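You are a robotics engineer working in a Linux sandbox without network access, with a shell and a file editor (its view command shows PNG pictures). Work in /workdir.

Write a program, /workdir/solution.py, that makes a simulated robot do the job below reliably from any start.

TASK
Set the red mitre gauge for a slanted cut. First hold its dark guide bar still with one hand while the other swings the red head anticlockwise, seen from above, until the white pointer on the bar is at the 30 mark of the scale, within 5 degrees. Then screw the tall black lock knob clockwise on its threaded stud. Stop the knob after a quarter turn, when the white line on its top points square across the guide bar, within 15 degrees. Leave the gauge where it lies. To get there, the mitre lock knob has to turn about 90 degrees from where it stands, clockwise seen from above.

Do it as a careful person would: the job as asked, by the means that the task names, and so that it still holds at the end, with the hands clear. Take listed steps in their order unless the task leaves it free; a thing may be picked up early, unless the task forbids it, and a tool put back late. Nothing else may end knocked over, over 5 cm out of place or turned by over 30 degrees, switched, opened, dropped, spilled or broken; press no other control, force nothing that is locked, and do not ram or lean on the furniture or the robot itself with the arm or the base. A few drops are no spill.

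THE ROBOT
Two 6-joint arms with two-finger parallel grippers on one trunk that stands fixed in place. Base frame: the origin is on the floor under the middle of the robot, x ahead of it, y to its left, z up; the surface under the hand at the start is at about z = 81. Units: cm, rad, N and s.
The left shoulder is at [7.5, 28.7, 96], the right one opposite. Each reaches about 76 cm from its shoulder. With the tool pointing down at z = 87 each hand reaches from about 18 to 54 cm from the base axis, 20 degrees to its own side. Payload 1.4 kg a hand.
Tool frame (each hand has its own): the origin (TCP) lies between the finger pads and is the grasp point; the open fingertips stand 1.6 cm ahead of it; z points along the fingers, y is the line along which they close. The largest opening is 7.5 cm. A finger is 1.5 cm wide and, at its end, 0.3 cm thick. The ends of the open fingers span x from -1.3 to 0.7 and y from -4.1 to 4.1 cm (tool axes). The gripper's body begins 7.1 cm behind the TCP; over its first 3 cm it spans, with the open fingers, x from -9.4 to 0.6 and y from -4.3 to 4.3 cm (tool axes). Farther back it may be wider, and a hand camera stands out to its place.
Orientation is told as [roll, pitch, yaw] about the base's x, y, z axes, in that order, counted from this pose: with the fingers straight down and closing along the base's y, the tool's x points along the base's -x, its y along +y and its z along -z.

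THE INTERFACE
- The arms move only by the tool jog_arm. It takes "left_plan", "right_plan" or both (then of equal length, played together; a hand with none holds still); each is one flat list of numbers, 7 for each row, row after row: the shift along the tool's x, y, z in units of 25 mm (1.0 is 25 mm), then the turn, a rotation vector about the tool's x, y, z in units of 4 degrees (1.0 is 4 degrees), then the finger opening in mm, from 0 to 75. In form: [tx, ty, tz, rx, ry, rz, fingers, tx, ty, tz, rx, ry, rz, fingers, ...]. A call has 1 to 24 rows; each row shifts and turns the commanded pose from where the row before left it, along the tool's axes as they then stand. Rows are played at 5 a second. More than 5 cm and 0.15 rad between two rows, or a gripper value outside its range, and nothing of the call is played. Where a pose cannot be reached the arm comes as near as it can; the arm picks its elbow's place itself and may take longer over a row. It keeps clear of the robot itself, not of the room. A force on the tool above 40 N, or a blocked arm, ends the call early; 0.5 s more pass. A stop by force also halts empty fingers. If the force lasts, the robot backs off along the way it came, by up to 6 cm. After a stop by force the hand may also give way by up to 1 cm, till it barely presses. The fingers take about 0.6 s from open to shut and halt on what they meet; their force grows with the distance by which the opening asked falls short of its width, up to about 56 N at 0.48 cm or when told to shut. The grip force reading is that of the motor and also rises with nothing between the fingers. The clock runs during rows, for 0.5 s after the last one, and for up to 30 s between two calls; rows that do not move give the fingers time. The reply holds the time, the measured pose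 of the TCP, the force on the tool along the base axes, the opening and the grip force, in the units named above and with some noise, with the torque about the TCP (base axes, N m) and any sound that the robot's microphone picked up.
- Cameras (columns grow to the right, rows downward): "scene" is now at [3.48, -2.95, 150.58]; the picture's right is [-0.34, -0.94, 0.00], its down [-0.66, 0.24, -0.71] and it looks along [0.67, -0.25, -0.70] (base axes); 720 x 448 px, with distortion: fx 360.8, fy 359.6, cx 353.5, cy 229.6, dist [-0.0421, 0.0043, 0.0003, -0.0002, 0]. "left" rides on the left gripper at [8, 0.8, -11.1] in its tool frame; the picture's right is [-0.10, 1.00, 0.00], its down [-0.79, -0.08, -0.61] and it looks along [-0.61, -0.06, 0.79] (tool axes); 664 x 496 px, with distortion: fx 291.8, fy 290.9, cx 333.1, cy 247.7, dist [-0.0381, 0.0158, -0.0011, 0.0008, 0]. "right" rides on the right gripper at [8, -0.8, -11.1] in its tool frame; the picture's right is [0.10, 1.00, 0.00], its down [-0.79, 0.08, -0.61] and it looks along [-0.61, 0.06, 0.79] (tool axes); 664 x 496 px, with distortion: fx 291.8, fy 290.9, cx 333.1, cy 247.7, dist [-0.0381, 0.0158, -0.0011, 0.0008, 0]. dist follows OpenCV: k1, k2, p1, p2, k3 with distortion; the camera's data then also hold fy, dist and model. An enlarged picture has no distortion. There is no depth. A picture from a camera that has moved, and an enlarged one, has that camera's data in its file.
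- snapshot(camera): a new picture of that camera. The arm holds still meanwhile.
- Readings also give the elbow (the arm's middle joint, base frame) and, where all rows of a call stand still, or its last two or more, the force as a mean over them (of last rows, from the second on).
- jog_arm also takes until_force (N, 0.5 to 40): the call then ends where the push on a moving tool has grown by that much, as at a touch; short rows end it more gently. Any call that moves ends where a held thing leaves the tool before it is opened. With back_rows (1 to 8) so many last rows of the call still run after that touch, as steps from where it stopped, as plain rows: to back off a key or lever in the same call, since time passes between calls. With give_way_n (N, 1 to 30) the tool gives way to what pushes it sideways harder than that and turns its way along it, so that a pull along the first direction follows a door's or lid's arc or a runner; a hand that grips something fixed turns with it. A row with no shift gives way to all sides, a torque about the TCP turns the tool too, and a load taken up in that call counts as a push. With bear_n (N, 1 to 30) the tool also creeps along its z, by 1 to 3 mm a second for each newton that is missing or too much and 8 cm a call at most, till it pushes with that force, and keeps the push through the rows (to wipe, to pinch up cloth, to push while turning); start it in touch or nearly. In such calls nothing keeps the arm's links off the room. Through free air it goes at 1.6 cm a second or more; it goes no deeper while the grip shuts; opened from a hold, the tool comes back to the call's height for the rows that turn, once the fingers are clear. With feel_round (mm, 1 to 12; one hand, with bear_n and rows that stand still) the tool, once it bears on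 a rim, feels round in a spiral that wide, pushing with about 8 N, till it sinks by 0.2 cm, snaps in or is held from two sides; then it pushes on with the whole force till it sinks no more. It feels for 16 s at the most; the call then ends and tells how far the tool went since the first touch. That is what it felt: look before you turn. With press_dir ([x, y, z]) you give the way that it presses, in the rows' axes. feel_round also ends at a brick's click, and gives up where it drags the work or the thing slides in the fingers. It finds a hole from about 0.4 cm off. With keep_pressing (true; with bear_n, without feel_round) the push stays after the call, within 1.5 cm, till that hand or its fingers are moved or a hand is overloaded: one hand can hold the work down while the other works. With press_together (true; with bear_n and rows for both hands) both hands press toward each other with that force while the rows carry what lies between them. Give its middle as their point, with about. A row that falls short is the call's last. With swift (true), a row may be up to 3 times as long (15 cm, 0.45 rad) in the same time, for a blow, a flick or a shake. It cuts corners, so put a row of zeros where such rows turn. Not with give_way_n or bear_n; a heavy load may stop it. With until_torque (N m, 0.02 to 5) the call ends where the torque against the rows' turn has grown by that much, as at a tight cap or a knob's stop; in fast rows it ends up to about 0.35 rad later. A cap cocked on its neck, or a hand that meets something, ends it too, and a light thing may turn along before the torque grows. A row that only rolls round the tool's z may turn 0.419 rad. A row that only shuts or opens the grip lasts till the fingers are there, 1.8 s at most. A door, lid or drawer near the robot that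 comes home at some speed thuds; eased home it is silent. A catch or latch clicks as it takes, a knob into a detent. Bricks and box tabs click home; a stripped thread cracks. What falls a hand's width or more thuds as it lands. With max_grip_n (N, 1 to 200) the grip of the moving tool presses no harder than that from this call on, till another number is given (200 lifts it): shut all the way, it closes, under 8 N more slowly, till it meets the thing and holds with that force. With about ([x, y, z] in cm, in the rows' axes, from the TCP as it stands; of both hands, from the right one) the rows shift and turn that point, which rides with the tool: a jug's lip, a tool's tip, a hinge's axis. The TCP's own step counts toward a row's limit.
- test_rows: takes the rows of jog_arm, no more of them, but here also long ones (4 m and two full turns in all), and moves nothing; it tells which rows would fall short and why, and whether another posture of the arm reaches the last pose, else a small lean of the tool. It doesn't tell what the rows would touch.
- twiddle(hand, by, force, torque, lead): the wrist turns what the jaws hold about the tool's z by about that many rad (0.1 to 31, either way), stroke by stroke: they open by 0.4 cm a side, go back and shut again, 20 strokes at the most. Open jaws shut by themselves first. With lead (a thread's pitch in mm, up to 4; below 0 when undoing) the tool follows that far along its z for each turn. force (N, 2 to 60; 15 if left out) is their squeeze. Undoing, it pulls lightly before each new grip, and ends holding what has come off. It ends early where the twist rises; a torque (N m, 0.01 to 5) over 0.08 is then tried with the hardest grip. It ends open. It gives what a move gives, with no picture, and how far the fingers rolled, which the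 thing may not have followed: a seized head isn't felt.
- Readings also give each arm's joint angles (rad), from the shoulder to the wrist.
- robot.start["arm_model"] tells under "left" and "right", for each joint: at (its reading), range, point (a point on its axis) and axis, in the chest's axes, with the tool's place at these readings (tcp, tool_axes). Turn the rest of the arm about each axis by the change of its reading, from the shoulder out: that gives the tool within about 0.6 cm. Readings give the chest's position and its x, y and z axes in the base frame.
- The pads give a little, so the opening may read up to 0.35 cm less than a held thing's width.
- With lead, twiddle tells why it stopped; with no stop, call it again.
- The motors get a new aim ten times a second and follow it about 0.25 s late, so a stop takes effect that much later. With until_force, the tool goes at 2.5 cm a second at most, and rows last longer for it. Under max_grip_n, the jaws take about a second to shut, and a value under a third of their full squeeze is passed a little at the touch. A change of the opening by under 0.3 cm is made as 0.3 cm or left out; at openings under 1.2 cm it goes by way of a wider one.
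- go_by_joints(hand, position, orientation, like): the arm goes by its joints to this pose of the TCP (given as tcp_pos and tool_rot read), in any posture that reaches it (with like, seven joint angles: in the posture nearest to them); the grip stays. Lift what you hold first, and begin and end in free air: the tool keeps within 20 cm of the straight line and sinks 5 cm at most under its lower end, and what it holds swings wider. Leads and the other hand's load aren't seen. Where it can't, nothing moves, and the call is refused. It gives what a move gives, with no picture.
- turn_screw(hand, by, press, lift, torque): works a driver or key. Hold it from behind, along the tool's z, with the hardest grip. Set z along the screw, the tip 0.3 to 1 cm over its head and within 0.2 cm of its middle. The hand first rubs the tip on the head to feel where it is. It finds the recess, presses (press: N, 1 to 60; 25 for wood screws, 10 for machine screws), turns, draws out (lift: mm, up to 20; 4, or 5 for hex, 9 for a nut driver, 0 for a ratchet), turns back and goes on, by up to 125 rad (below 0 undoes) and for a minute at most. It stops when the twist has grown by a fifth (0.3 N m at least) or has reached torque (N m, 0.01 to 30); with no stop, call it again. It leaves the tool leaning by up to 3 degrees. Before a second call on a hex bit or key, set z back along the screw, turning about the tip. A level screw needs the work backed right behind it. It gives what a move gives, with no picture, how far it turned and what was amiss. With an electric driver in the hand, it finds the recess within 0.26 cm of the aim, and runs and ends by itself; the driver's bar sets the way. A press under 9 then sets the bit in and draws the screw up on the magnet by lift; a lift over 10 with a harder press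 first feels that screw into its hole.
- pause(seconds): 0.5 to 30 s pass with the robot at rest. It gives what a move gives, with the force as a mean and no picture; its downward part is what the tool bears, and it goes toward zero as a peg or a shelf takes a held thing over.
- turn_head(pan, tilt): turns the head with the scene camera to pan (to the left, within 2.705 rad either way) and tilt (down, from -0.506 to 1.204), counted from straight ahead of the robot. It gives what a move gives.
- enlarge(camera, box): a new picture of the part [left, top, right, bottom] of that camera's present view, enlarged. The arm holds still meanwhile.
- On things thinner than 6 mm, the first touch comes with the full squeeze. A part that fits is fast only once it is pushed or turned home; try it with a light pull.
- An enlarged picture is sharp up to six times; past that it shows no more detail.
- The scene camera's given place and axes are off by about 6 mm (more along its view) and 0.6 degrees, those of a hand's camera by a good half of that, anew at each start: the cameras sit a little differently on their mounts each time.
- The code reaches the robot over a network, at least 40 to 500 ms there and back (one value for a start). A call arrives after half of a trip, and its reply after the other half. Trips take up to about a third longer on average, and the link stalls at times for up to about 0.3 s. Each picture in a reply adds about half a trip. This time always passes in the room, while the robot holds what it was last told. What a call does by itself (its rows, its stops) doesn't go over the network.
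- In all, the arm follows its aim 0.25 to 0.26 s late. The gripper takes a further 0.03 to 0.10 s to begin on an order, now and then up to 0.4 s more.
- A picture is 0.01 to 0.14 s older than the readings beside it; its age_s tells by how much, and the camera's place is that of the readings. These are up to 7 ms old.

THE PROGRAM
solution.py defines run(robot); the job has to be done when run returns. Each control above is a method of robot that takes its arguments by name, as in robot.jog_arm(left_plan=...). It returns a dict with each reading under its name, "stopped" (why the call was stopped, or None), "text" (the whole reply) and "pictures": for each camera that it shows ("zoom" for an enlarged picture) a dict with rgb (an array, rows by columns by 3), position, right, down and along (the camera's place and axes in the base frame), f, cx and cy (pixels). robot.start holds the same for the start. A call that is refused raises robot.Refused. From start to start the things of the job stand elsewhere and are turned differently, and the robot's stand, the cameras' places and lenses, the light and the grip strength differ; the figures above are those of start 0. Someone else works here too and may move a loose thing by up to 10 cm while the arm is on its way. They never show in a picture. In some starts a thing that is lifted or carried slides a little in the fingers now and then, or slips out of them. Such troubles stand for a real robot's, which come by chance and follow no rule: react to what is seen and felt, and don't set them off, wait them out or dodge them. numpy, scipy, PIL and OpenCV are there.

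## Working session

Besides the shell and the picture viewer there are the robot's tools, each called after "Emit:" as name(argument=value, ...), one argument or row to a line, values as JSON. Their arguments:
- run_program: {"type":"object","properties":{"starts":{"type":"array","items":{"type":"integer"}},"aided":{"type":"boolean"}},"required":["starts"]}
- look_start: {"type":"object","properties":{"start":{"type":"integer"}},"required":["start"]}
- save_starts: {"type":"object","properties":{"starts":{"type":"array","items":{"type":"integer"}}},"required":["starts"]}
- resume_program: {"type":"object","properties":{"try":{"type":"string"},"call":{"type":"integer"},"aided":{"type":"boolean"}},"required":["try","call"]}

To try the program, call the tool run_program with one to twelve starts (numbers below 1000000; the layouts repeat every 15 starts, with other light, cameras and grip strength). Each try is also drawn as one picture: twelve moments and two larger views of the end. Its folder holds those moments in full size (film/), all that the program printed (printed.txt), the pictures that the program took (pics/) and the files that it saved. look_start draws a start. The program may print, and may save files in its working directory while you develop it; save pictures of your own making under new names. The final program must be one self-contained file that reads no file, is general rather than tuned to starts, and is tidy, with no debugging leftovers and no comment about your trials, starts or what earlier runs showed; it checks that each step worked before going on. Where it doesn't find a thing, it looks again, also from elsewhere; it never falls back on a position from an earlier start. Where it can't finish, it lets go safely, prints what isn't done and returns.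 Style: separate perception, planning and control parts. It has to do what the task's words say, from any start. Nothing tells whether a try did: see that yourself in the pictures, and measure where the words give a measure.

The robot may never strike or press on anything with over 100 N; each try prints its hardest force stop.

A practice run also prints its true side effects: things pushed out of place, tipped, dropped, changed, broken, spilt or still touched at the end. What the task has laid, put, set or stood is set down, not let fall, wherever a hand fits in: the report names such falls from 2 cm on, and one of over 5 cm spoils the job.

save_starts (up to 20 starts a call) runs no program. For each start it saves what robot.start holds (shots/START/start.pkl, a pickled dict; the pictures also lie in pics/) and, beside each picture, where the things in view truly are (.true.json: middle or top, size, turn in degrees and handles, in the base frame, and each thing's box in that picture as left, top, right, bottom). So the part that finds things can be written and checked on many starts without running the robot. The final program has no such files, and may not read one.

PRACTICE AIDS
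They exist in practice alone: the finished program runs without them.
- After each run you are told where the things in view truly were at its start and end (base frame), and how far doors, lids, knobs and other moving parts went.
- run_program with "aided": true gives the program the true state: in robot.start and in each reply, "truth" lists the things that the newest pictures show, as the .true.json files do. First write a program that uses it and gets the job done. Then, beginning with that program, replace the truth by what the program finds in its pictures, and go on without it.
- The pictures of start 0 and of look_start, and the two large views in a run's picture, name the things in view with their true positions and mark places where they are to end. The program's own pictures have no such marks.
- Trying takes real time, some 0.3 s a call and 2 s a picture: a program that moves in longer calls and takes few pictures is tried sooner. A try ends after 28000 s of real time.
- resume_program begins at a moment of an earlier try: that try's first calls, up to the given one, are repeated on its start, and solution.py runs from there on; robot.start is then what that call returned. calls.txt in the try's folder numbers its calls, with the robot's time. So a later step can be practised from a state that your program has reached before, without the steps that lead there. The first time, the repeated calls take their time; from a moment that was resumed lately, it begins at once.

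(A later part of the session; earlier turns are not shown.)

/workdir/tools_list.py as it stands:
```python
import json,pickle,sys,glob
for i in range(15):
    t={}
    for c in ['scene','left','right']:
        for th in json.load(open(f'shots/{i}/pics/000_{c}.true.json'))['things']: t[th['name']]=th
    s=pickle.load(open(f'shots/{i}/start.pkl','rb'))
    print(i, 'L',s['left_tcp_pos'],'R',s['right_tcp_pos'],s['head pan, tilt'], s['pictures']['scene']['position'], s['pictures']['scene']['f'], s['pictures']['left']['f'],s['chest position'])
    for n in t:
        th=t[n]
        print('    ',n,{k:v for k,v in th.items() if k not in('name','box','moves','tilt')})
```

View /workdir/all.png

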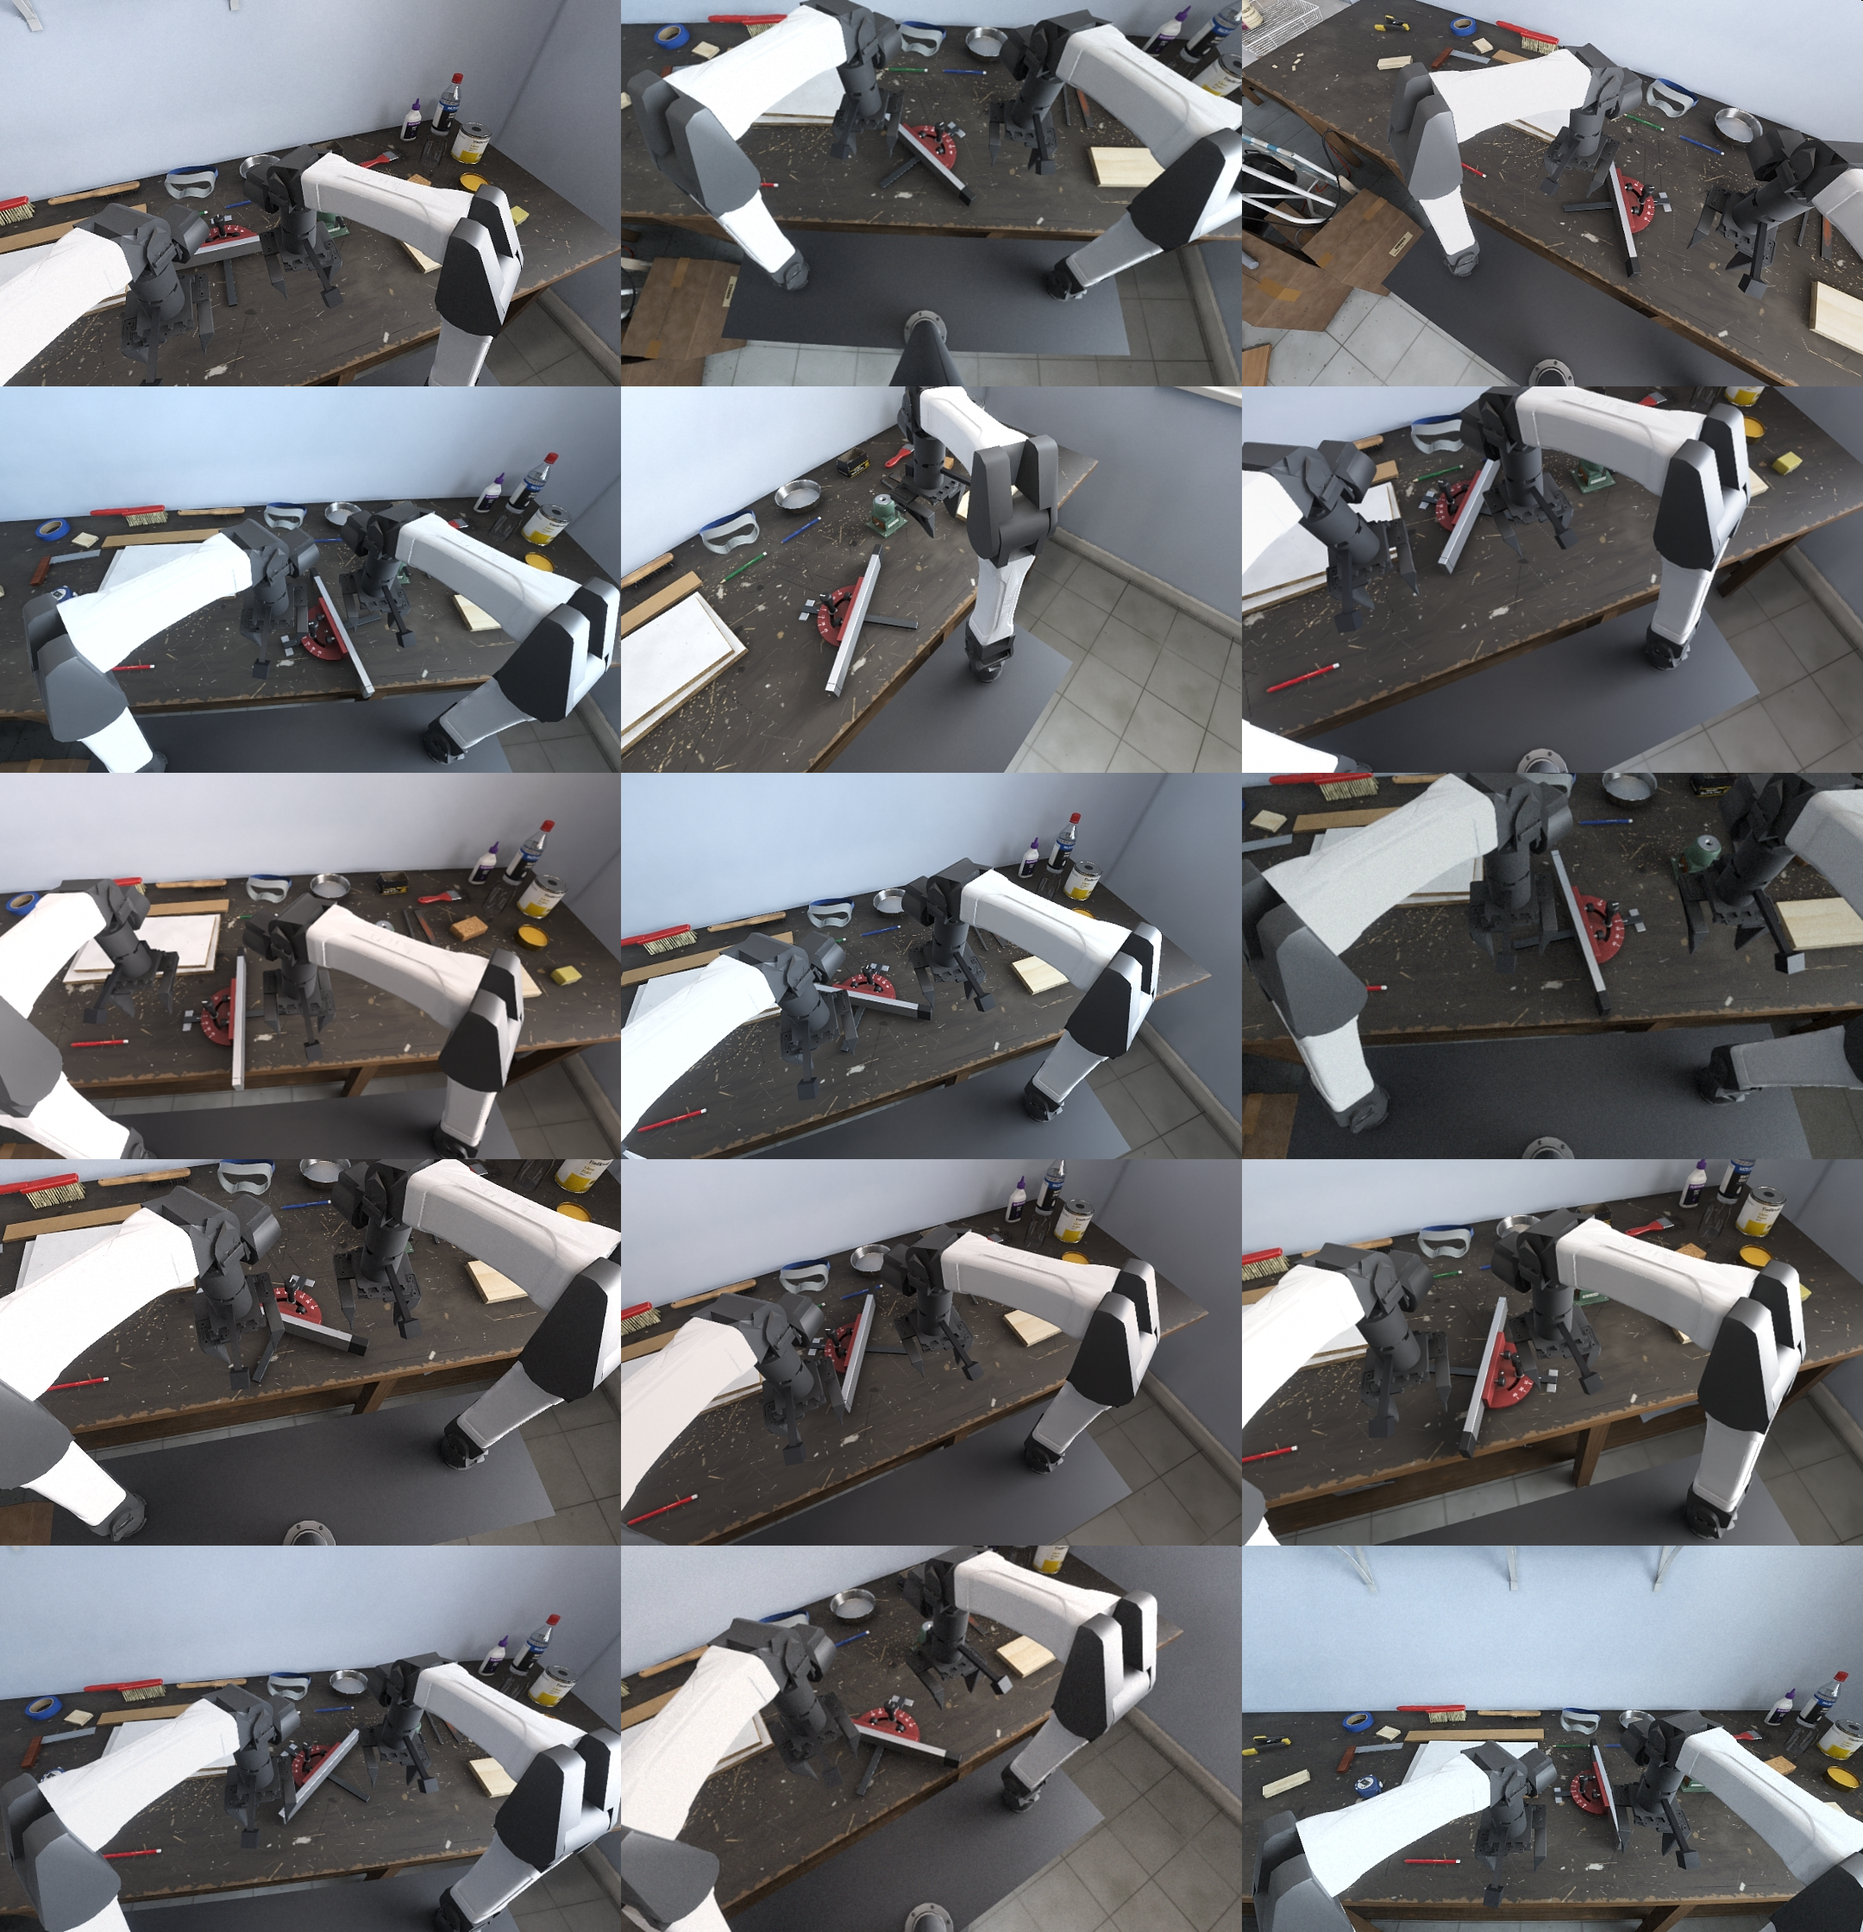

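```bash
cd /workdir; cat > solution.py <<'E'
import numpy as np, pickle
from scipy.spatial.transform import Rotation as Rot
R0=np.diag([-1.,1,-1])
def rot_of(rpy): return Rot.from_euler('xyz',rpy).as_matrix()@R0
def rpy_of(R): return Rot.from_matrix(R@R0).as_euler('xyz')
def run(robot):
    s=robot.start
    T={t['name']:t for t in s['truth']}
    print(T.keys())
    r=robot.go_by_joints(hand='left',position=[25,35,104],orientation=[0,0,0]); print(r['text'])
    r=robot.go_by_joints(hand='right',position=[25,-35,104],orientation=[0,0,0]); print(r['text'])
    g=np.array(T['mitre head']['pivot'])
    r=robot.turn_head(pan=float(np.arctan2(g[1],g[0])),tilt=float(np.arctan2(150-g[2],np.hypot(g[0],g[1])))); print(r['text'], r['pictures'].keys())
    r=robot.snapshot(camera='scene'); p=r['pictures']['scene']
    d=g-p['position']; u=p['cx']+p['f']*d@p['right']/(d@p['along']); v=p['cy']+p['f']*d@p['down']/(d@p['along'])
    r=robot.enlarge(camera='scene',box=[u-100,v-90,u+100,v+90]); print(r['text'],{k:(v if k!='rgb' else v.shape) for k,v in r['pictures']['zoom'].items()})
    r=robot.enlarge(camera='scene',box=[u-45,v-45,u+45,v+45]); print(r['text'],{k:(v if k!='rgb' else v.shape) for k,v in r['pictures']['zoom'].items()})
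    k=np.array(T['mitre lock knob']['centre'])
    for h,pos,o in [('right',[k[0],k[1],97],[0,0,0]),('right',[k[0]+6,k[1],100],[0,0.5,0]),('right',[k[0],k[1],94],[0,0,0.9]),('right',[k[0],k[1],94],[0,0,-0.9])]:
        try:
            r=robot.go_by_joints(hand=h,position=[float(x) for x in pos],orientation=o); print(r['text'])
            r=robot.snapshot(camera=h)
            p=r['pictures'][h]
            d=g-p['position']; u=p['cx']+p['f']*d@p['right']/(d@p['along']); v=p['cy']+p['f']*d@p['down']/(d@p['along'])
            r=robot.enlarge(camera=h,box=[max(0,u-130),max(0,v-120),min(664,u+130),min(496,v+120)])
        except robot.Refused as e: print('refused',e)
E
```

```text
(no output)
```

Emit:
run_program(
  starts=[4],
  aided=true,
)

```text
start 4: the program crashed; ended at 0 s after 1 calls; force stops 0; side effects: none; picture: runs/002_start4/film.png
truly, at the start (base frame, cm): mitre gauge middle [37.8, -21.3, 81.4], turned -148.0 degrees; mitre head middle [39.9, -20.0, 83.4], turned to 0.0 degrees (shut 0.0, open 45.0); mitre lock knob middle [43.3, -17.9, 87.0], turned to 0.0 degrees (shut 0.0, open 120.0); pencil middle [30.0, 30.0, 81.4], turned -90.0 degrees; sharpener crank middle [50.9, -50.0, 89.7], turned to 0.0 degrees (shut 0.0, open 360.0); mitre fence middle [37.1, -21.7, 84.4], slid to 0.0 (shut 0.0, open 5.0); left fence knob middle [42.3, -22.7, 84.8], turned to 120.0 degrees (shut 0.0, open 120.0); right fence knob middle [38.5, -16.6, 84.8], turned to 120.0 degrees (shut 0.0, open 120.0); shavings drawer middle [57.0, -49.5, 82.8], slid to 0.0 (shut 0.0, open 4.0); blue tape hook middle [51.4, 54.9, 82.8], slid to -0.0 (shut 0.0, open 4.0); small white panel middle [63.5, 24.0, 83.4], turned -92.0 degrees; large white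 panel middle [63.0, 25.0, 81.8], turned -89.0 degrees; blue tape lock middle [54.9, 54.1, 82.8], slid to 0.0 (shut 0.0, open 0.7); blue tape measure middle [54.5, 57.7, 83.0], turned -80.0 degrees; short pine board middle [40.0, -80.0, 81.9], turned -88.0 degrees; steel rod middle [64.0, -63.2, 81.5], turned -5.0 degrees
truly, at the end (base frame, cm): mitre gauge middle [37.8, -21.3, 81.4], turned -148.0 degrees; mitre head middle [39.9, -20.0, 83.4], turned to 0.0 degrees (shut 0.0, open 45.0); mitre lock knob middle [43.3, -17.9, 87.0], turned to 0.0 degrees (shut 0.0, open 120.0); pencil middle [30.0, 30.0, 81.4], turned -90.0 degrees; sharpener crank middle [50.9, -50.0, 89.7], turned to 0.0 degrees (shut 0.0, open 360.0); mitre fence middle [37.1, -21.7, 84.4], slid to 0.0 (shut 0.0, open 5.0); left fence knob middle [42.3, -22.7, 84.8], turned to 120.0 degrees (shut 0.0, open 120.0); right fence knob middle [38.5, -16.6, 84.8], turned to 120.0 degrees (shut 0.0, open 120.0); shavings drawer middle [57.0, -49.5, 82.8], slid to 0.0 (shut 0.0, open 4.0); blue tape hook middle [51.4, 54.9, 82.8], slid to -0.0 (shut 0.0, open 4.0); small white panel middle [63.5, 24.0, 83.4], turned -92.0 degrees; large white panel middle [63.0, 25.0, 81.8], turned -89.0 degrees; blue tape lock middle [54.9, 54.1, 82.8], slid to 0.0 (shut 0.0, open 0.7); blue tape measure middle [54.5, 57.7, 83.0], turned -80.0 degrees; short pine board middle [40.0, -80.0, 81.9], turned -88.0 degrees; steel rod middle [64.0, -63.2, 81.5], turned -5.0 degrees
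truly, parts that move: mitre head turns from 0 (shut) to 45 (open) degrees: 0 at the start, 0 to 0 on the way, 0 at the end; mitre lock knob turns from 0 (shut) to 120 (open) degrees: 0 at the start, 0 to 0 on the way, 0 at the end; sharpener crank turns from 0 (shut) to 360 (open) degrees: 0 at the start, 0 to 0 on the way, 0 at the end; mitre fence slides from 0 (shut) to 50 (open) mm: 0 at the start, 0 to 0 on the way, 0 at the end; left fence knob turns from 0 (shut) to 120 (open) degrees: 120 at the start, 120 to 120 on the way, 120 at the end; right fence knob turns from 0 (shut) to 120 (open) degrees: 120 at the start, 120 to 120 on the way, 120 at the end; shavings drawer slides from 0 (shut) to 40 (open) mm: 0 at the start, 0 to 0 on the way, 0 at the end; blue tape hook slides from 0 (shut) to 40 (open) mm: -0 at the start, -0 to -0 on the way, -0 at the end
dict_keys(['mitre gauge', 'mitre head', 'mitre lock knob', 'pencil', 'sharpener crank', 'mitre fence', 'left fence knob', 'right fence knob', 'shavings drawer', 'blue tape hook', 'small white panel', 'large white panel', 'blue tape lock', 'blue tape measure', 'short pine board', 'steel rod'])
Traceback (most recent call last):
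  File "solution.py", line 10, in run
    r=robot.go_by_joints(hand='left',position=[25,35,104],orientation=[0,0,0]); print(r['text'])
Refused: it found no way there; nothing moved
```

```bash
cd /workdir; ls; ls runs/*; cat runs/002_start4/calls.txt; cat > kin.py <<'E'
import numpy as np, pickle
from scipy.spatial.transform import Rotation as Rot
R0=np.diag([-1.,1,-1])
def rot_of(rpy): return Rot.from_euler('xyz',rpy).as_matrix()@R0
def rpy_of(R): return Rot.from_matrix(R@R0).as_euler('xyz')
def rodr(a,t):
    K=np.array([[0,-a[2],a[1]],[a[2],0,-a[0]],[-a[1],a[0],0]])
    return np.eye(3)+np.sin(t)*K+(1-np.cos(t))*K@K
class Arm:
    def __init__(s,start,hand):
        m=start['arm_model'][hand]
        C=np.array(start['chest axes']).T; c=np.array(start['chest position'])
        s.idx=[0,1,3,4,5,6]
        s.at=np.array(m['at'])[s.idx]; s.rng=np.array(m['range'])[s.idx]
        s.pt=np.array(m['point'])[s.idx]@C.T+c
        s.ax=np.array(m['axis'])[s.idx]@C.T; s.ax/=np.linalg.norm(s.ax,axis=1)[:,None]
        s.tcp=C@np.array(m['tcp'])+c; s.R=Rot.from_matrix(C@np.array(m['tool_axes']).T).as_matrix()
    def fk(s,q):
        R=np.eye(3);t=np.zeros(3);P=[];A=[]
        for i in range(6):
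            P.append(R@s.pt[i]+t);A.append(R@s.ax[i])
            Q=rodr(s.ax[i],q[i]-s.at[i])
            t=t+R@(s.pt[i]-Q@s.pt[i]);R=R@Q
        return R@s.tcp+t,R@s.R,np.array(P),np.array(A)
    def ik(s,p,R,q0=None,n=60):
        q=(s.at if q0 is None else q0).copy()
        for _ in range(n):
            pp,RR,P,A=s.fk(q)
            e=np.r_[p-pp,20*Rot.from_matrix(R@RR.T).as_rotvec()]
            if np.linalg.norm(e)<0.01:break
            J=np.vstack([np.cross(A,pp-P).T,20*A.T])
            dq=np.linalg.solve(J.T@J+0.5*np.eye(6),J.T@e)
            dq*=min(1,0.4/np.abs(dq).max())
            q=np.clip(q+dq,s.rng[:,0],s.rng[:,1])
        return q,np.linalg.norm(e)
if __name__=='__main__':
    np.set_printoptions(precision=2,suppress=True,linewidth=200)
    st=pickle.load(open('shots/0/start.pkl','rb'))
    a=Arm(st,'left')
    q=np.array([0,0,np.pi/2,0,np.pi/2,0]); print(a.fk(q))
    b=Arm(st,'right');print(b.fk(q))
    for z in [83,88,92,96,100,104,108]:
        print(z,[r for r in range(8,80,2) if a.ik(np.array([6.+r,30,z]),R0)[1]<0.05])
    for pitch in [-0.3,-0.6,-0.9]:
      for z in [83,88,96,104,112]:
        print(pitch,z,[r for r in range(8,80,2) if a.ik(np.array([6.+r,30,z]),rot_of([0,pitch,0]))[1]<0.05])
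E
python3 kin.py
```

```text
all.png
pics
runs
shots
solution.py
start0
tools_list.py
film
film.png
pics
printed.txt
solution.py
(array([ 56.53,  30.01, 123.99]), array([[ 0.,  0.,  1.],
       [-0.,  1., -0.],
       [-1., -0.,  0.]]), array([[  6.  ,  30.01,  91.9 ],
       [  8.  ,  30.01,  95.99],
       [  7.99,  30.01, 122.39],
       [ 32.5 ,  30.  , 128.39],
       [ 39.89,  30.01, 132.34],
       [ 43.43,  30.01, 128.39]]), array([[ 0.,  0., -1.],
       [ 0.,  1.,  0.],
       [ 0.,  1.,  0.],
       [ 0.,  1.,  0.],
       [-0.,  0.,  1.],
       [-1.,  0., -0.]]))
(array([ 56.52, -30.  , 124.  ]), array([[ 0.,  0.,  1.],
       [ 0.,  1., -0.],
       [-1.,  0.,  0.]]), array([[  5.98, -29.99,  91.9 ],
       [  7.99, -29.99,  95.99],
       [  7.99, -29.99, 122.39],
       [ 32.48, -29.99, 128.39],
       [ 39.89, -30.  , 132.34],
       [ 43.41, -30.  , 128.4 ]]), array([[ 0.,  0.,  1.],
       [ 0.,  1.,  0.],
       [ 0.,  1., -0.],
       [ 0.,  1.,  0.],
       [ 0., -0., -1.],
       [ 1., -0.,  0.]]))
83 [8, 10, 12, 14, 16, 18, 20, 22, 24, 26, 28, 30, 32, 34, 36, 38, 40, 42, 44, 46, 48]
88 [8, 10, 12, 14, 16, 18, 20, 22, 24, 26, 28, 30, 32, 34, 36, 38, 40, 42, 44, 46]
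92 [8, 10, 12, 14, 16, 18, 20, 22, 24, 26, 28, 30, 32, 34, 36, 38, 40, 42, 44]
96 [8, 10, 12, 14, 16, 18, 20, 22, 24, 26, 28, 30, 32, 34, 36, 38, 40]
100 [10, 12, 14, 16, 18, 20, 22, 24, 26, 28, 30, 32, 34]
104 []
108 []
-0.3 83 [8, 10, 12, 14, 16, 18, 20, 22, 24, 26, 28, 30, 32, 34, 36, 38, 40, 42, 44, 46, 48, 50, 52, 54]
-0.3 88 [8, 10, 12, 14, 16, 18, 20, 22, 24, 26, 28, 30, 32, 34, 36, 38, 40, 42, 44, 46, 48, 50, 52]
-0.3 96 [8, 10, 12, 14, 16, 18, 20, 22, 24, 26, 28, 30, 32, 34, 36, 38, 40, 42, 44, 46, 48, 50]
-0.3 104 [10, 12, 14, 16, 18, 20, 22, 24, 26, 28, 30, 32, 34, 36, 38, 40, 42, 44]
-0.3 112 []
-0.6 83 [10, 12, 14, 16, 18, 20, 22, 24, 26, 28, 30, 32, 34, 36, 38, 40, 42, 44, 46, 48, 50, 52, 54, 56, 58, 60, 62]
-0.6 88 [8, 10, 12, 14, 16, 18, 20, 22, 24, 26, 28, 30, 32, 34, 36, 38, 40, 42, 44, 46, 48, 50, 52, 54, 56, 58, 60]
-0.6 96 [8, 10, 12, 14, 16, 18, 20, 22, 24, 26, 28, 30, 32, 34, 36, 38, 40, 42, 44, 46, 48, 50, 52, 54, 56, 58]
-0.6 104 [8, 10, 12, 14, 16, 18, 20, 22, 24, 26, 28, 30, 32, 34, 36, 38, 40, 42, 44, 46, 48, 50, 52]
-0.6 112 [14, 16, 18, 20, 22, 24, 26, 28, 30, 32, 34, 36, 38, 40, 42, 44, 46]
-0.9 83 [26, 28, 30, 32, 34, 36, 38, 40, 42, 44, 46, 48, 50, 52, 54, 56, 58, 60, 62, 64, 66, 68]
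-0.9 88 [16, 18, 20, 22, 24, 26, 28, 30, 32, 34, 36, 38, 40, 42, 44, 46, 48, 50, 52, 54, 56, 58, 60, 62, 64, 66, 68]
-0.9 96 [10, 12, 14, 16, 18, 20, 22, 24, 26, 28, 30, 32, 34, 36, 38, 40, 42, 44, 46, 48, 50, 52, 54, 56, 58, 60, 62, 64, 66]
-0.9 104 [8, 10, 12, 14, 16, 18, 20, 22, 24, 26, 28, 30, 32, 34, 36, 38, 40, 42, 44, 46, 48, 50, 52, 54, 56, 58, 60, 62]
-0.9 112 [8, 10, 12, 14, 16, 18, 20, 22, 24, 26, 28, 30, 32, 34, 36, 38, 40, 42, 44, 46, 48, 50, 52, 54, 56]cat: runs/002_start4/calls.txt: No such file or directory
```

```bash
cd /workdir; cat > solution.py <<'E'
import numpy as np, pickle
from scipy.spatial.transform import Rotation as Rot
R0=np.diag([-1.,1,-1])
def run(robot):
    s=robot.start
    T={t['name']:t for t in s['truth']}
    for h,y in (('left',38),('right',-48)):
        try:
            r=robot.go_by_joints(hand=h,position=[28,y,100],orientation=[0,-0.2,0]); print(r['text'])
        except robot.Refused as e: print('refused',e)
    g=np.array(T['mitre head']['pivot'])
    r=robot.turn_head(pan=float(np.arctan2(g[1],g[0])),tilt=float(np.arctan2(150-g[2],np.hypot(g[0],g[1])))); print(r['text'], r['pictures'].keys())
    r=robot.snapshot(camera='scene'); p=r['pictures']['scene']
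    d=g-p['position']; u=p['cx']+p['f']*d@p['right']/(d@p['along']); v=p['cy']+p['f']*d@p['down']/(d@p['along'])
    r=robot.enlarge(camera='scene',box=[u-100,v-90,u+100,v+90]); print(r['text'],{k:(v if k!='rgb' else v.shape) for k,v in r['pictures']['zoom'].items()})
    r=robot.enlarge(camera='scene',box=[u-45,v-45,u+45,v+45]); print(r['text'],{k:(v if k!='rgb' else v.shape) for k,v in r['pictures']['zoom'].items()})
    k=np.array(T['mitre lock knob']['centre'])
    for h,pos,o in [('right',[k[0],k[1],96],[0,0,0]),('right',[k[0]+2,k[1],98],[0,-0.5,0.3]),('right',[k[0],k[1],94],[0,0,1.6]),('right',[k[0],k[1],94],[0,0,-1.3])]:
        try:
            r=robot.go_by_joints(hand=h,position=[float(x) for x in pos],orientation=o); print(r['text'])
            r=robot.snapshot(camera=h)
            p=r['pictures'][h]
            d=g-p['position']; u=p['cx']+p['f']*d@p['right']/(d@p['along']); v=p['cy']+p['f']*d@p['down']/(d@p['along'])
            r=robot.enlarge(camera=h,box=[max(0,u-130),max(0,v-120),min(664,u+130),min(496,v+120)])
        except robot.Refused as e: print('refused',e)
E
```

```text
(no output)
```

Emit:
run_program(
  starts=[4],
  aided=true,
)

```text
start 4: the program ran to its end; ended at 14 s after 18 calls; force stops 0; side effects: none; picture: runs/003_start4/film.png
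truly, at the start (base frame, cm): mitre gauge middle [37.8, -21.3, 81.4], turned -148.0 degrees; mitre head middle [39.9, -20.0, 83.4], turned to 0.0 degrees (shut 0.0, open 45.0); mitre lock knob middle [43.3, -17.9, 87.0], turned to 0.0 degrees (shut 0.0, open 120.0); pencil middle [30.0, 30.0, 81.4], turned -90.0 degrees; sharpener crank middle [50.9, -50.0, 89.7], turned to 0.0 degrees (shut 0.0, open 360.0); mitre fence middle [37.1, -21.7, 84.4], slid to 0.0 (shut 0.0, open 5.0); left fence knob middle [42.3, -22.7, 84.8], turned to 120.0 degrees (shut 0.0, open 120.0); right fence knob middle [38.5, -16.6, 84.8], turned to 120.0 degrees (shut 0.0, open 120.0); shavings drawer middle [57.0, -49.5, 82.8], slid to 0.0 (shut 0.0, open 4.0); blue tape hook middle [51.4, 54.9, 82.8], slid to -0.0 (shut 0.0, open 4.0); small white panel middle [63.5, 24.0, 83.4], turned -92.0 degrees; large white panel middle [63.0, 25.0, 81.8], turned -89.0 degrees; blue tape lock middle [54.9, 54.1, 82.8], slid to 0.0 (shut 0.0, open 0.7); blue tape measure middle [54.5, 57.7, 83.0], turned -80.0 degrees; short pine board middle [40.0, -80.0, 81.9], turned -88.0 degrees; steel rod middle [64.0, -63.2, 81.5], turned -5.0 degrees
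truly, at the end (base frame, cm): mitre gauge middle [37.8, -21.3, 81.4], turned -148.0 degrees; mitre head middle [39.9, -20.0, 83.4], turned to 0.0 degrees (shut 0.0, open 45.0); mitre lock knob middle [43.3, -17.9, 87.0], turned to 0.0 degrees (shut 0.0, open 120.0); right fence knob middle [38.5, -16.6, 84.8], turned to 120.0 degrees (shut 0.0, open 120.0); left fence knob middle [42.3, -22.7, 84.8], turned to 120.0 degrees (shut 0.0, open 120.0); mitre fence middle [37.1, -21.7, 84.4], slid to 0.0 (shut 0.0, open 5.0); pencil middle [30.0, 30.0, 81.4], turned -90.0 degrees; blue tape hook middle [51.4, 54.9, 82.8], slid to -0.0 (shut 0.0, open 4.0); sharpener crank middle [50.9, -50.0, 89.7], turned to 0.0 degrees (shut 0.0, open 360.0); pencil middle [75.0, -10.0, 81.4], turned -90.0 degrees; blue tape lock middle [54.9, 54.1, 82.8], slid to 0.0 (shut 0.0, open 0.7); shavings drawer middle [57.0, -49.5, 82.8], slid to 0.0 (shut 0.0, open 4.0); blue tape measure middle [54.5, 57.7, 83.0], turned -80.0 degrees; pencil middle [75.0, -30.0, 81.4], turned -90.0 degrees; large white panel middle [63.0, 25.0, 81.8], turned -89.0 degrees; small white panel middle [63.5, 24.0, 83.4], turned -92.0 degrees
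truly, parts that move: mitre head turns from 0 (shut) to 45 (open) degrees: 0 at the start, 0 to 0 on the way, 0 at the end; mitre lock knob turns from 0 (shut) to 120 (open) degrees: 0 at the start, 0 to 0 on the way, 0 at the end; sharpener crank turns from 0 (shut) to 360 (open) degrees: 0 at the start, 0 to 0 on the way, 0 at the end; mitre fence slides from 0 (shut) to 50 (open) mm: 0 at the start, 0 to 0 on the way, 0 at the end; left fence knob turns from 0 (shut) to 120 (open) degrees: 120 at the start, 120 to 120 on the way, 120 at the end; right fence knob turns from 0 (shut) to 120 (open) degrees: 120 at the start, 120 to 120 on the way, 120 at the end; shavings drawer slides from 0 (shut) to 40 (open) mm: 0 at the start, 0 to 0 on the way, 0 at the end; blue tape hook slides from 0 (shut) to 40 (open) mm: -0 at the start, -0 to -0 on the way, -0 at the end
orce: 0.1
right_joint angles: [0.284, 0.658, 0.0, 1.016, 1.459, 1.56, 0.279]
right_elbow: [23.39, -24.9, 116.91]
chest position: [0.01, 0.02, 96.02]
chest axes: [[1.0, 0.0001, 0.0], [-0.0001, 1.0, 0.0], [0.0, 0.0, 1.0]]
head pan, tilt: [-0.496, 0.997]
time: 8.6
left_tcp_pos: [28.12, 38.07, 100.02]
left_tool_rot: [0.003, -0.195, 0.004]
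left_ft_force: [1.6, 0.0, 2.0]
left_wrist_torque: [0.0, 0.04, 0.05]
left_finger_gap: 7.49
left_grip_force: 0.0
left_joint angles: [-0.333, -0.148, 0.0, 1.868, 1.237, 1.511, -0.323]
left_elbow: [4.2, 29.41, 122.11]
right_tcp_pos: [45.65, -17.82, 98.13]
right_tool_rot: [0.005, -0.505, 0.293]
right_ft_force: [2.3, 0.9, 1.0]
right_wrist_torque: [0.04, -0.04, -0.04]
right_finger_gap: 7.49
right_grip_force: 0.0
right_joint angles: [0.297, 0.248, 0.0, 1.576, 0.813, 1.567, 0.003]
right_elbow: [14.1, -27.5, 121.58]
chest position: [0.01, 0.01, 96.02]
chest axes: [[1.0, 0.0, 0.0], [0.0, 1.0, 0.0], [0.0, 0.0, 1.0]]
head pan, tilt: [-0.496, 0.997]
refused -37.80820929510526 is not a number from 0 to 496
time: 10.8
left_tcp_pos: [28.11, 38.07, 100.02]
left_tool_rot: [0.003, -0.195, 0.006]
left_ft_force: [1.1, 0.1, 1.1]
left_wrist_torque: [0.02, 0.02, 0.02]
left_finger_gap: 7.49
left_grip_force: 0.1
left_joint angles: [-0.333, -0.148, 0.0, 1.868, 1.237, 1.511, -0.323]
left_elbow: [4.2, 29.41, 122.11]
right_tcp_pos: [43.23, -18.13, 94.26]
right_tool_rot: [-0.011, 0.0, 1.599]
right_ft_force: [-5.3, -2.4, -2.2]
right_wrist_torque: [0.01, -0.06, -0.02]
right_finger_gap: 7.49
right_grip_force: 0.1
right_joint angles: [0.415, 0.517, 0.0, 1.319, 1.295, 1.576, -1.183]
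right_elbow: [19.78, -23.9, 118.91]
chest position: [0.01, 0.01, 96.02]
chest axes: [[1.0, 0.0, 0.0], [0.0, 1.0, 0.0], [0.0, 0.0, 1.0]]
head pan, tilt: [-0.496, 0.997]
time: 13.5
left_tcp_pos: [28.1, 38.07, 100.01]
left_tool_rot: [0.003, -0.195, 0.006]
left_ft_force: [2.7, 0.4, 1.3]
left_wrist_torque: [0.02, 0.0, 0.04]
left_finger_gap: 7.49
left_grip_force: 0.0
left_joint angles: [-0.333, -0.148, 0.0, 1.868, 1.237, 1.511, -0.323]
left_elbow: [4.2, 29.41, 122.11]
right_tcp_pos: [43.35, -17.86, 93.76]
right_tool_rot: [-0.007, 0.0, -1.29]
right_ft_force: [4.9, 1.9, 1.5]
right_wrist_torque: [-0.05, -0.01, -0.01]
right_finger_gap: 7.49
right_grip_force: 0.1
right_joint angles: [0.202, 0.489, 0.0, 1.382, 1.278, 1.571, 1.492]
right_elbow: [20.1, -27.11, 119.3]
chest position: [0.01, 0.01, 96.02]
chest axes: [[1.0, 0.0, 0.0], [0.0, 1.0, 0.0], [0.0, 0.0, 1.0]]
head pan, tilt: [-0.496, 0.997]
```

```bash
cd /workdir; ls runs/003_start4/*; cat runs/003_start4/calls.txt; grep -n -A3 "rgb" runs/003_start4/printed.txt; grep refused runs/003_start4/printed.txt
```

```text
runs/003_start4/calls.txt
runs/003_start4/film.png
runs/003_start4/printed.txt
runs/003_start4/solution.py

runs/003_start4/film:
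00_0s.png
01_0s.png
02_4s.png
03_4s.png
04_4s.png
05_9s.png
06_9s.png
07_14s.png
08_14s.png
09_14s.png
10_14s.png
11_14s.png

runs/003_start4/pics:
000_left.json
000_left.png
000_right.json
000_right.png
000_scene.json
000_scene.png
004_scene.json
004_scene.png
005_zoom.json
005_zoom.png
006_zoom.json
006_zoom.png
008_right.json
008_right.png
009_zoom.json
009_zoom.png
011_right.json
011_right.png
014_right.json
014_right.png
015_zoom.json
015_zoom.png
017_right.json
017_right.png
018_zoom.json
018_zoom.png
1 1.1 s go_by_joints
2 2.2 s go_by_joints
3 3.7 s turn_head
4 4.0 s snapshot
5 4.3 s enlarge
6 4.7 s enlarge
7 6.4 s go_by_joints
8 6.7 s snapshot
9 7.1 s enlarge
10 8.6 s go_by_joints
11 9.1 s snapshot
12 10.8 s go_by_joints
13 11.1 s snapshot
14 11.5 s enlarge
15 13.5 s go_by_joints
16 13.8 s snapshot
17 14.1 s enlarge
61:2.47 times; it has an f, cx and cy of its own {'position': array([  1.82,  -3.48, 148.81]), 'right': array([-0.4755, -0.8797,  0.    ]), 'down': array([-0.7389,  0.3994, -0.5426]), 'along': array([ 0.4774, -0.258 , -0.84  ]), 'f': 864.6, 'cx': 385.1, 'cy': 201.0, 'age_s': 0.092, 'rgb': (450, 720, 3)}
62:4.98 times; it has an f, cx and cy of its own {'position': array([  1.82,  -3.48, 148.81]), 'right': array([-0.4755, -0.8797,  0.    ]), 'down': array([-0.7389,  0.3994, -0.5426]), 'along': array([ 0.4774, -0.258 , -0.84  ]), 'f': 1739.3, 'cx': 410.3, 'cy': 176.9, 'age_s': 0.105, 'rgb': (450, 720, 3)}
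63-time: 6.4
64-left_tcp_pos: [28.11, 38.09, 100.03]
65-left_tool_rot: [0.003, -0.195, 0.006]
refused -37.80820929510526 is not a number from 0 to 496
```

View /workdir/runs/003_start4/film.png

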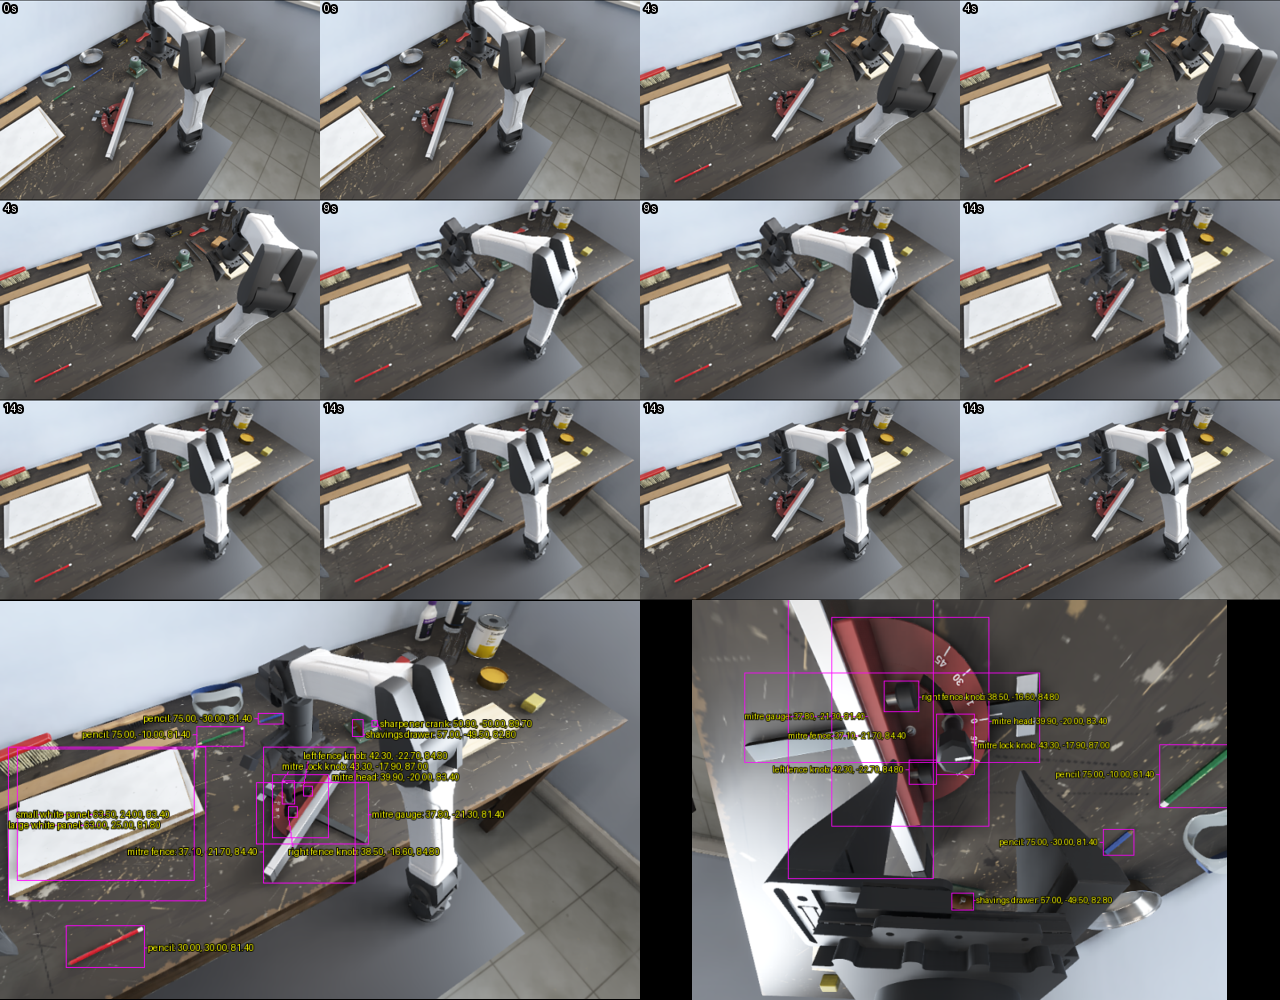

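View /workdir/runs/003_start4/pics/005_zoom.png

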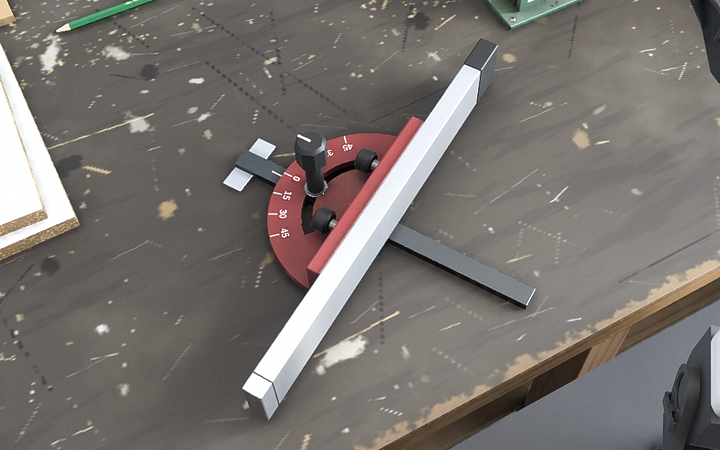

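View /workdir/runs/003_start4/pics/006_zoom.png

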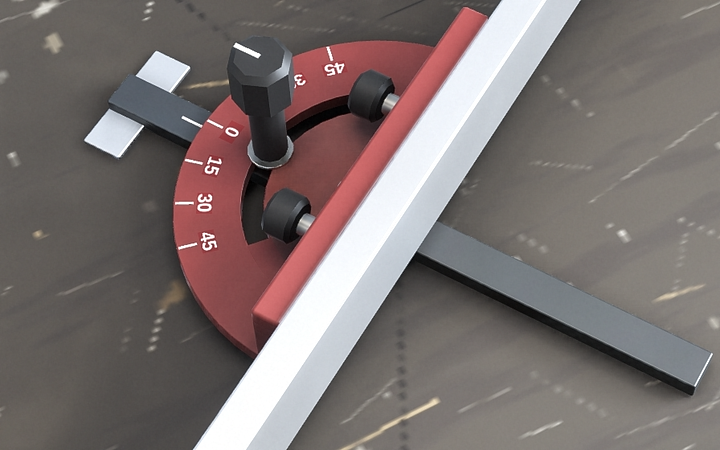

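View /workdir/runs/003_start4/pics/018_zoom.png

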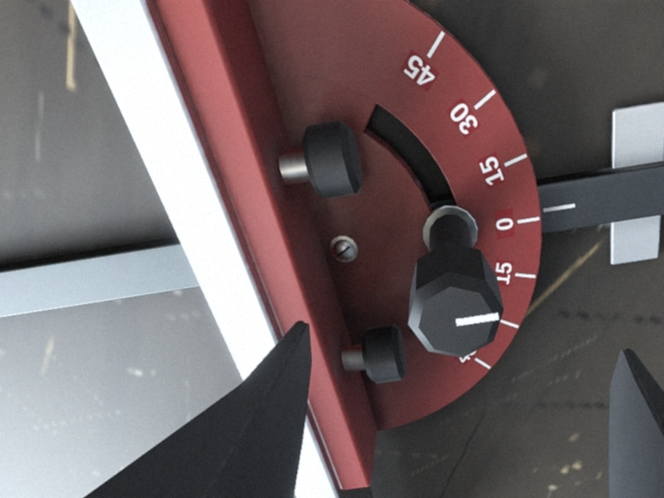

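View /workdir/runs/003_start4/pics/015_zoom.png

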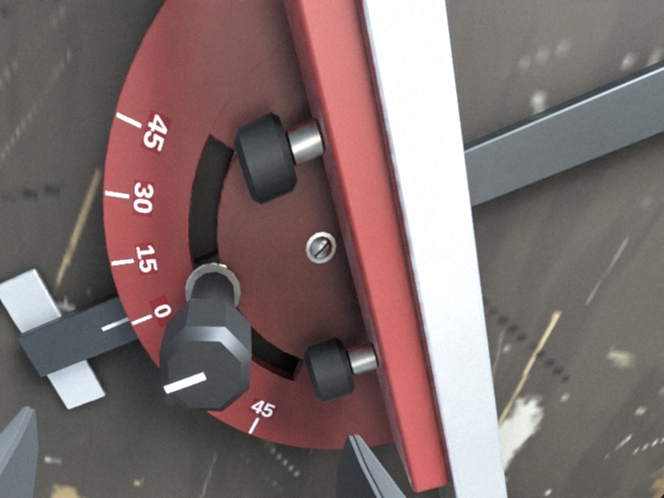

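View /workdir/runs/003_start4/pics/008_right.png

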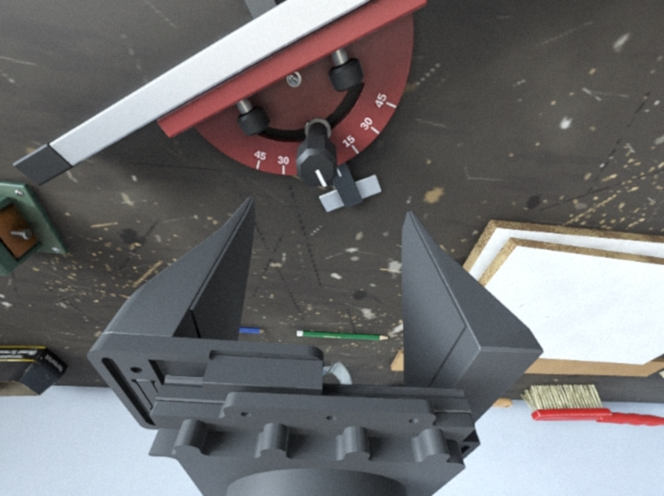

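```bash
cd /workdir; python3 tools_list.py | grep fence | head -12; mkdir -p dev; cat > dev/crop.py <<'E'
import sys,cv2,numpy as np
f=sys.argv[1]; x0,y0,x1,y1=map(int,sys.argv[2:6]); s=int(sys.argv[6]); out=sys.argv[7]
im=cv2.imread(f)[y0:y1,x0:x1]
im=(255*(im/255.)**0.75).astype(np.uint8)
im=cv2.resize(im,None,fx=s,fy=s,interpolation=cv2.INTER_CUBIC)
st=20
for x in range((x0//st+1)*st,x1,st):
    X=int((x-x0+.5)*s); cv2.line(im,(X,0),(X,8),(0,255,255),1); cv2.putText(im,str(x),(X-12,20),0,0.4,(0,255,255),1)
    for y in range((y0//st+1)*st,y1,st): cv2.circle(im,(X,int((y-y0+.5)*s)),1,(0,255,0),-1)
for y in range((y0//st+1)*st,y1,st):
    Y=int((y-y0+.5)*s); cv2.line(im,(0,Y),(8,Y),(0,255,255),1); cv2.putText(im,str(y),(10,Y+4),0,0.4,(0,255,255),1)
cv2.imwrite(out,im)
E
python3 dev/crop.py runs/003_start4/pics/006_zoom.png 60 0 500 380 3 dev/a.png; python3 dev/crop.py runs/003_start4/pics/005_zoom.png 200 20 560 440 3 dev/b.png;  cat runs/003_start4/pics/006_zoom.json
```

```text
     mitre fence {'centre': [55.9, -0.1, 84.4], 'handles': [[56.9, 14.9, 85.6]], 'axis': [-0.07, -1.0, 0.0], 'now': 0.0, 'shut_open': [0.0, 5.0]}
     left fence knob {'centre': [59.5, -3.9, 84.8], 'handles': [[59.6, -4.0, 84.8]], 'axis': [-1.0, 0.07, 0.0], 'pivot': [58.4, -3.9, 84.8], 'now': 120.0, 'shut_open': [0.0, 120.0]}
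     right fence knob {'centre': [60.0, 3.2, 84.8], 'handles': [[60.1, 3.2, 84.8]], 'axis': [-1.0, 0.07, 0.0], 'pivot': [58.8, 3.3, 84.8], 'now': 120.0, 'shut_open': [0.0, 120.0]}
     mitre fence {'centre': [40.6, 3.2, 84.4], 'handles': [[51.4, 13.6, 85.6]], 'axis': [-0.72, -0.7, 0.0], 'now': 0.0, 'shut_open': [0.0, 5.0]}
     left fence knob {'centre': [40.7, -2.1, 84.8], 'handles': [[40.8, -2.2, 84.8]], 'axis': [-0.7, 0.72, 0.0], 'pivot': [39.9, -1.2, 84.8], 'now': 120.0, 'shut_open': [0.0, 120.0]}
     right fence knob {'centre': [45.9, 3.0, 84.8], 'handles': [[46.0, 2.8, 84.8]], 'axis': [-0.7, 0.72, 0.0], 'pivot': [45.1, 3.8, 84.8], 'now': 120.0, 'shut_open': [0.0, 120.0]}
     mitre fence {'centre': [40.4, 5.4, 84.4], 'handles': [[52.7, 14.0, 85.6]], 'axis': [-0.82, -0.57, 0.0], 'now': 0.0, 'shut_open': [0.0, 5.0]}
     left fence knob {'centre': [39.7, 0.2, 84.8], 'handles': [[39.8, 0.0, 84.8]], 'axis': [-0.57, 0.82, 0.0], 'pivot': [39.0, 1.1, 84.8], 'now': 120.0, 'shut_open': [0.0, 120.0]}
     right fence knob {'centre': [45.6, 4.3, 84.8], 'handles': [[45.7, 4.2, 84.8]], 'axis': [-0.57, 0.82, 0.0], 'pivot': [44.9, 5.2, 84.8], 'now': 120.0, 'shut_open': [0.0, 120.0]}
     right fence knob {'centre': [32.8, -9.9, 84.8], 'handles': [[32.7, -9.8, 84.8]], 'axis': [0.25, -0.97, 0.0], 'pivot': [33.1, -11.0, 84.8], 'now': 120.0, 'shut_open': [0.0, 120.0]}
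     mitre fence {'centre': [37.2, -12.8, 84.4], 'handles': [[22.7, -16.5, 85.6]], 'axis': [0.97, 0.25, 0.0], 'now': 0.0, 'shut_open': [0.0, 5.0]}
     left fence knob {'centre': [39.8, -8.1, 84.8], 'handles': [[39.7, -8.0, 84.8]], 'axis': [0.25, -0.97, 0.0], 'pivot': [40.0, -9.2, 84.8], 'now': 120.0, 'shut_open': [0.0, 120.0]}
{"position": [1.82, -3.48, 148.81], "right": [-0.4755, -0.8797, 0.0], "down": [-0.7389, 0.3994, -0.5426], "along": [0.4774, -0.258, -0.84], "f": 1739.3, "cx": 410.3, "cy": 176.9, "age_s": 0.105}
```

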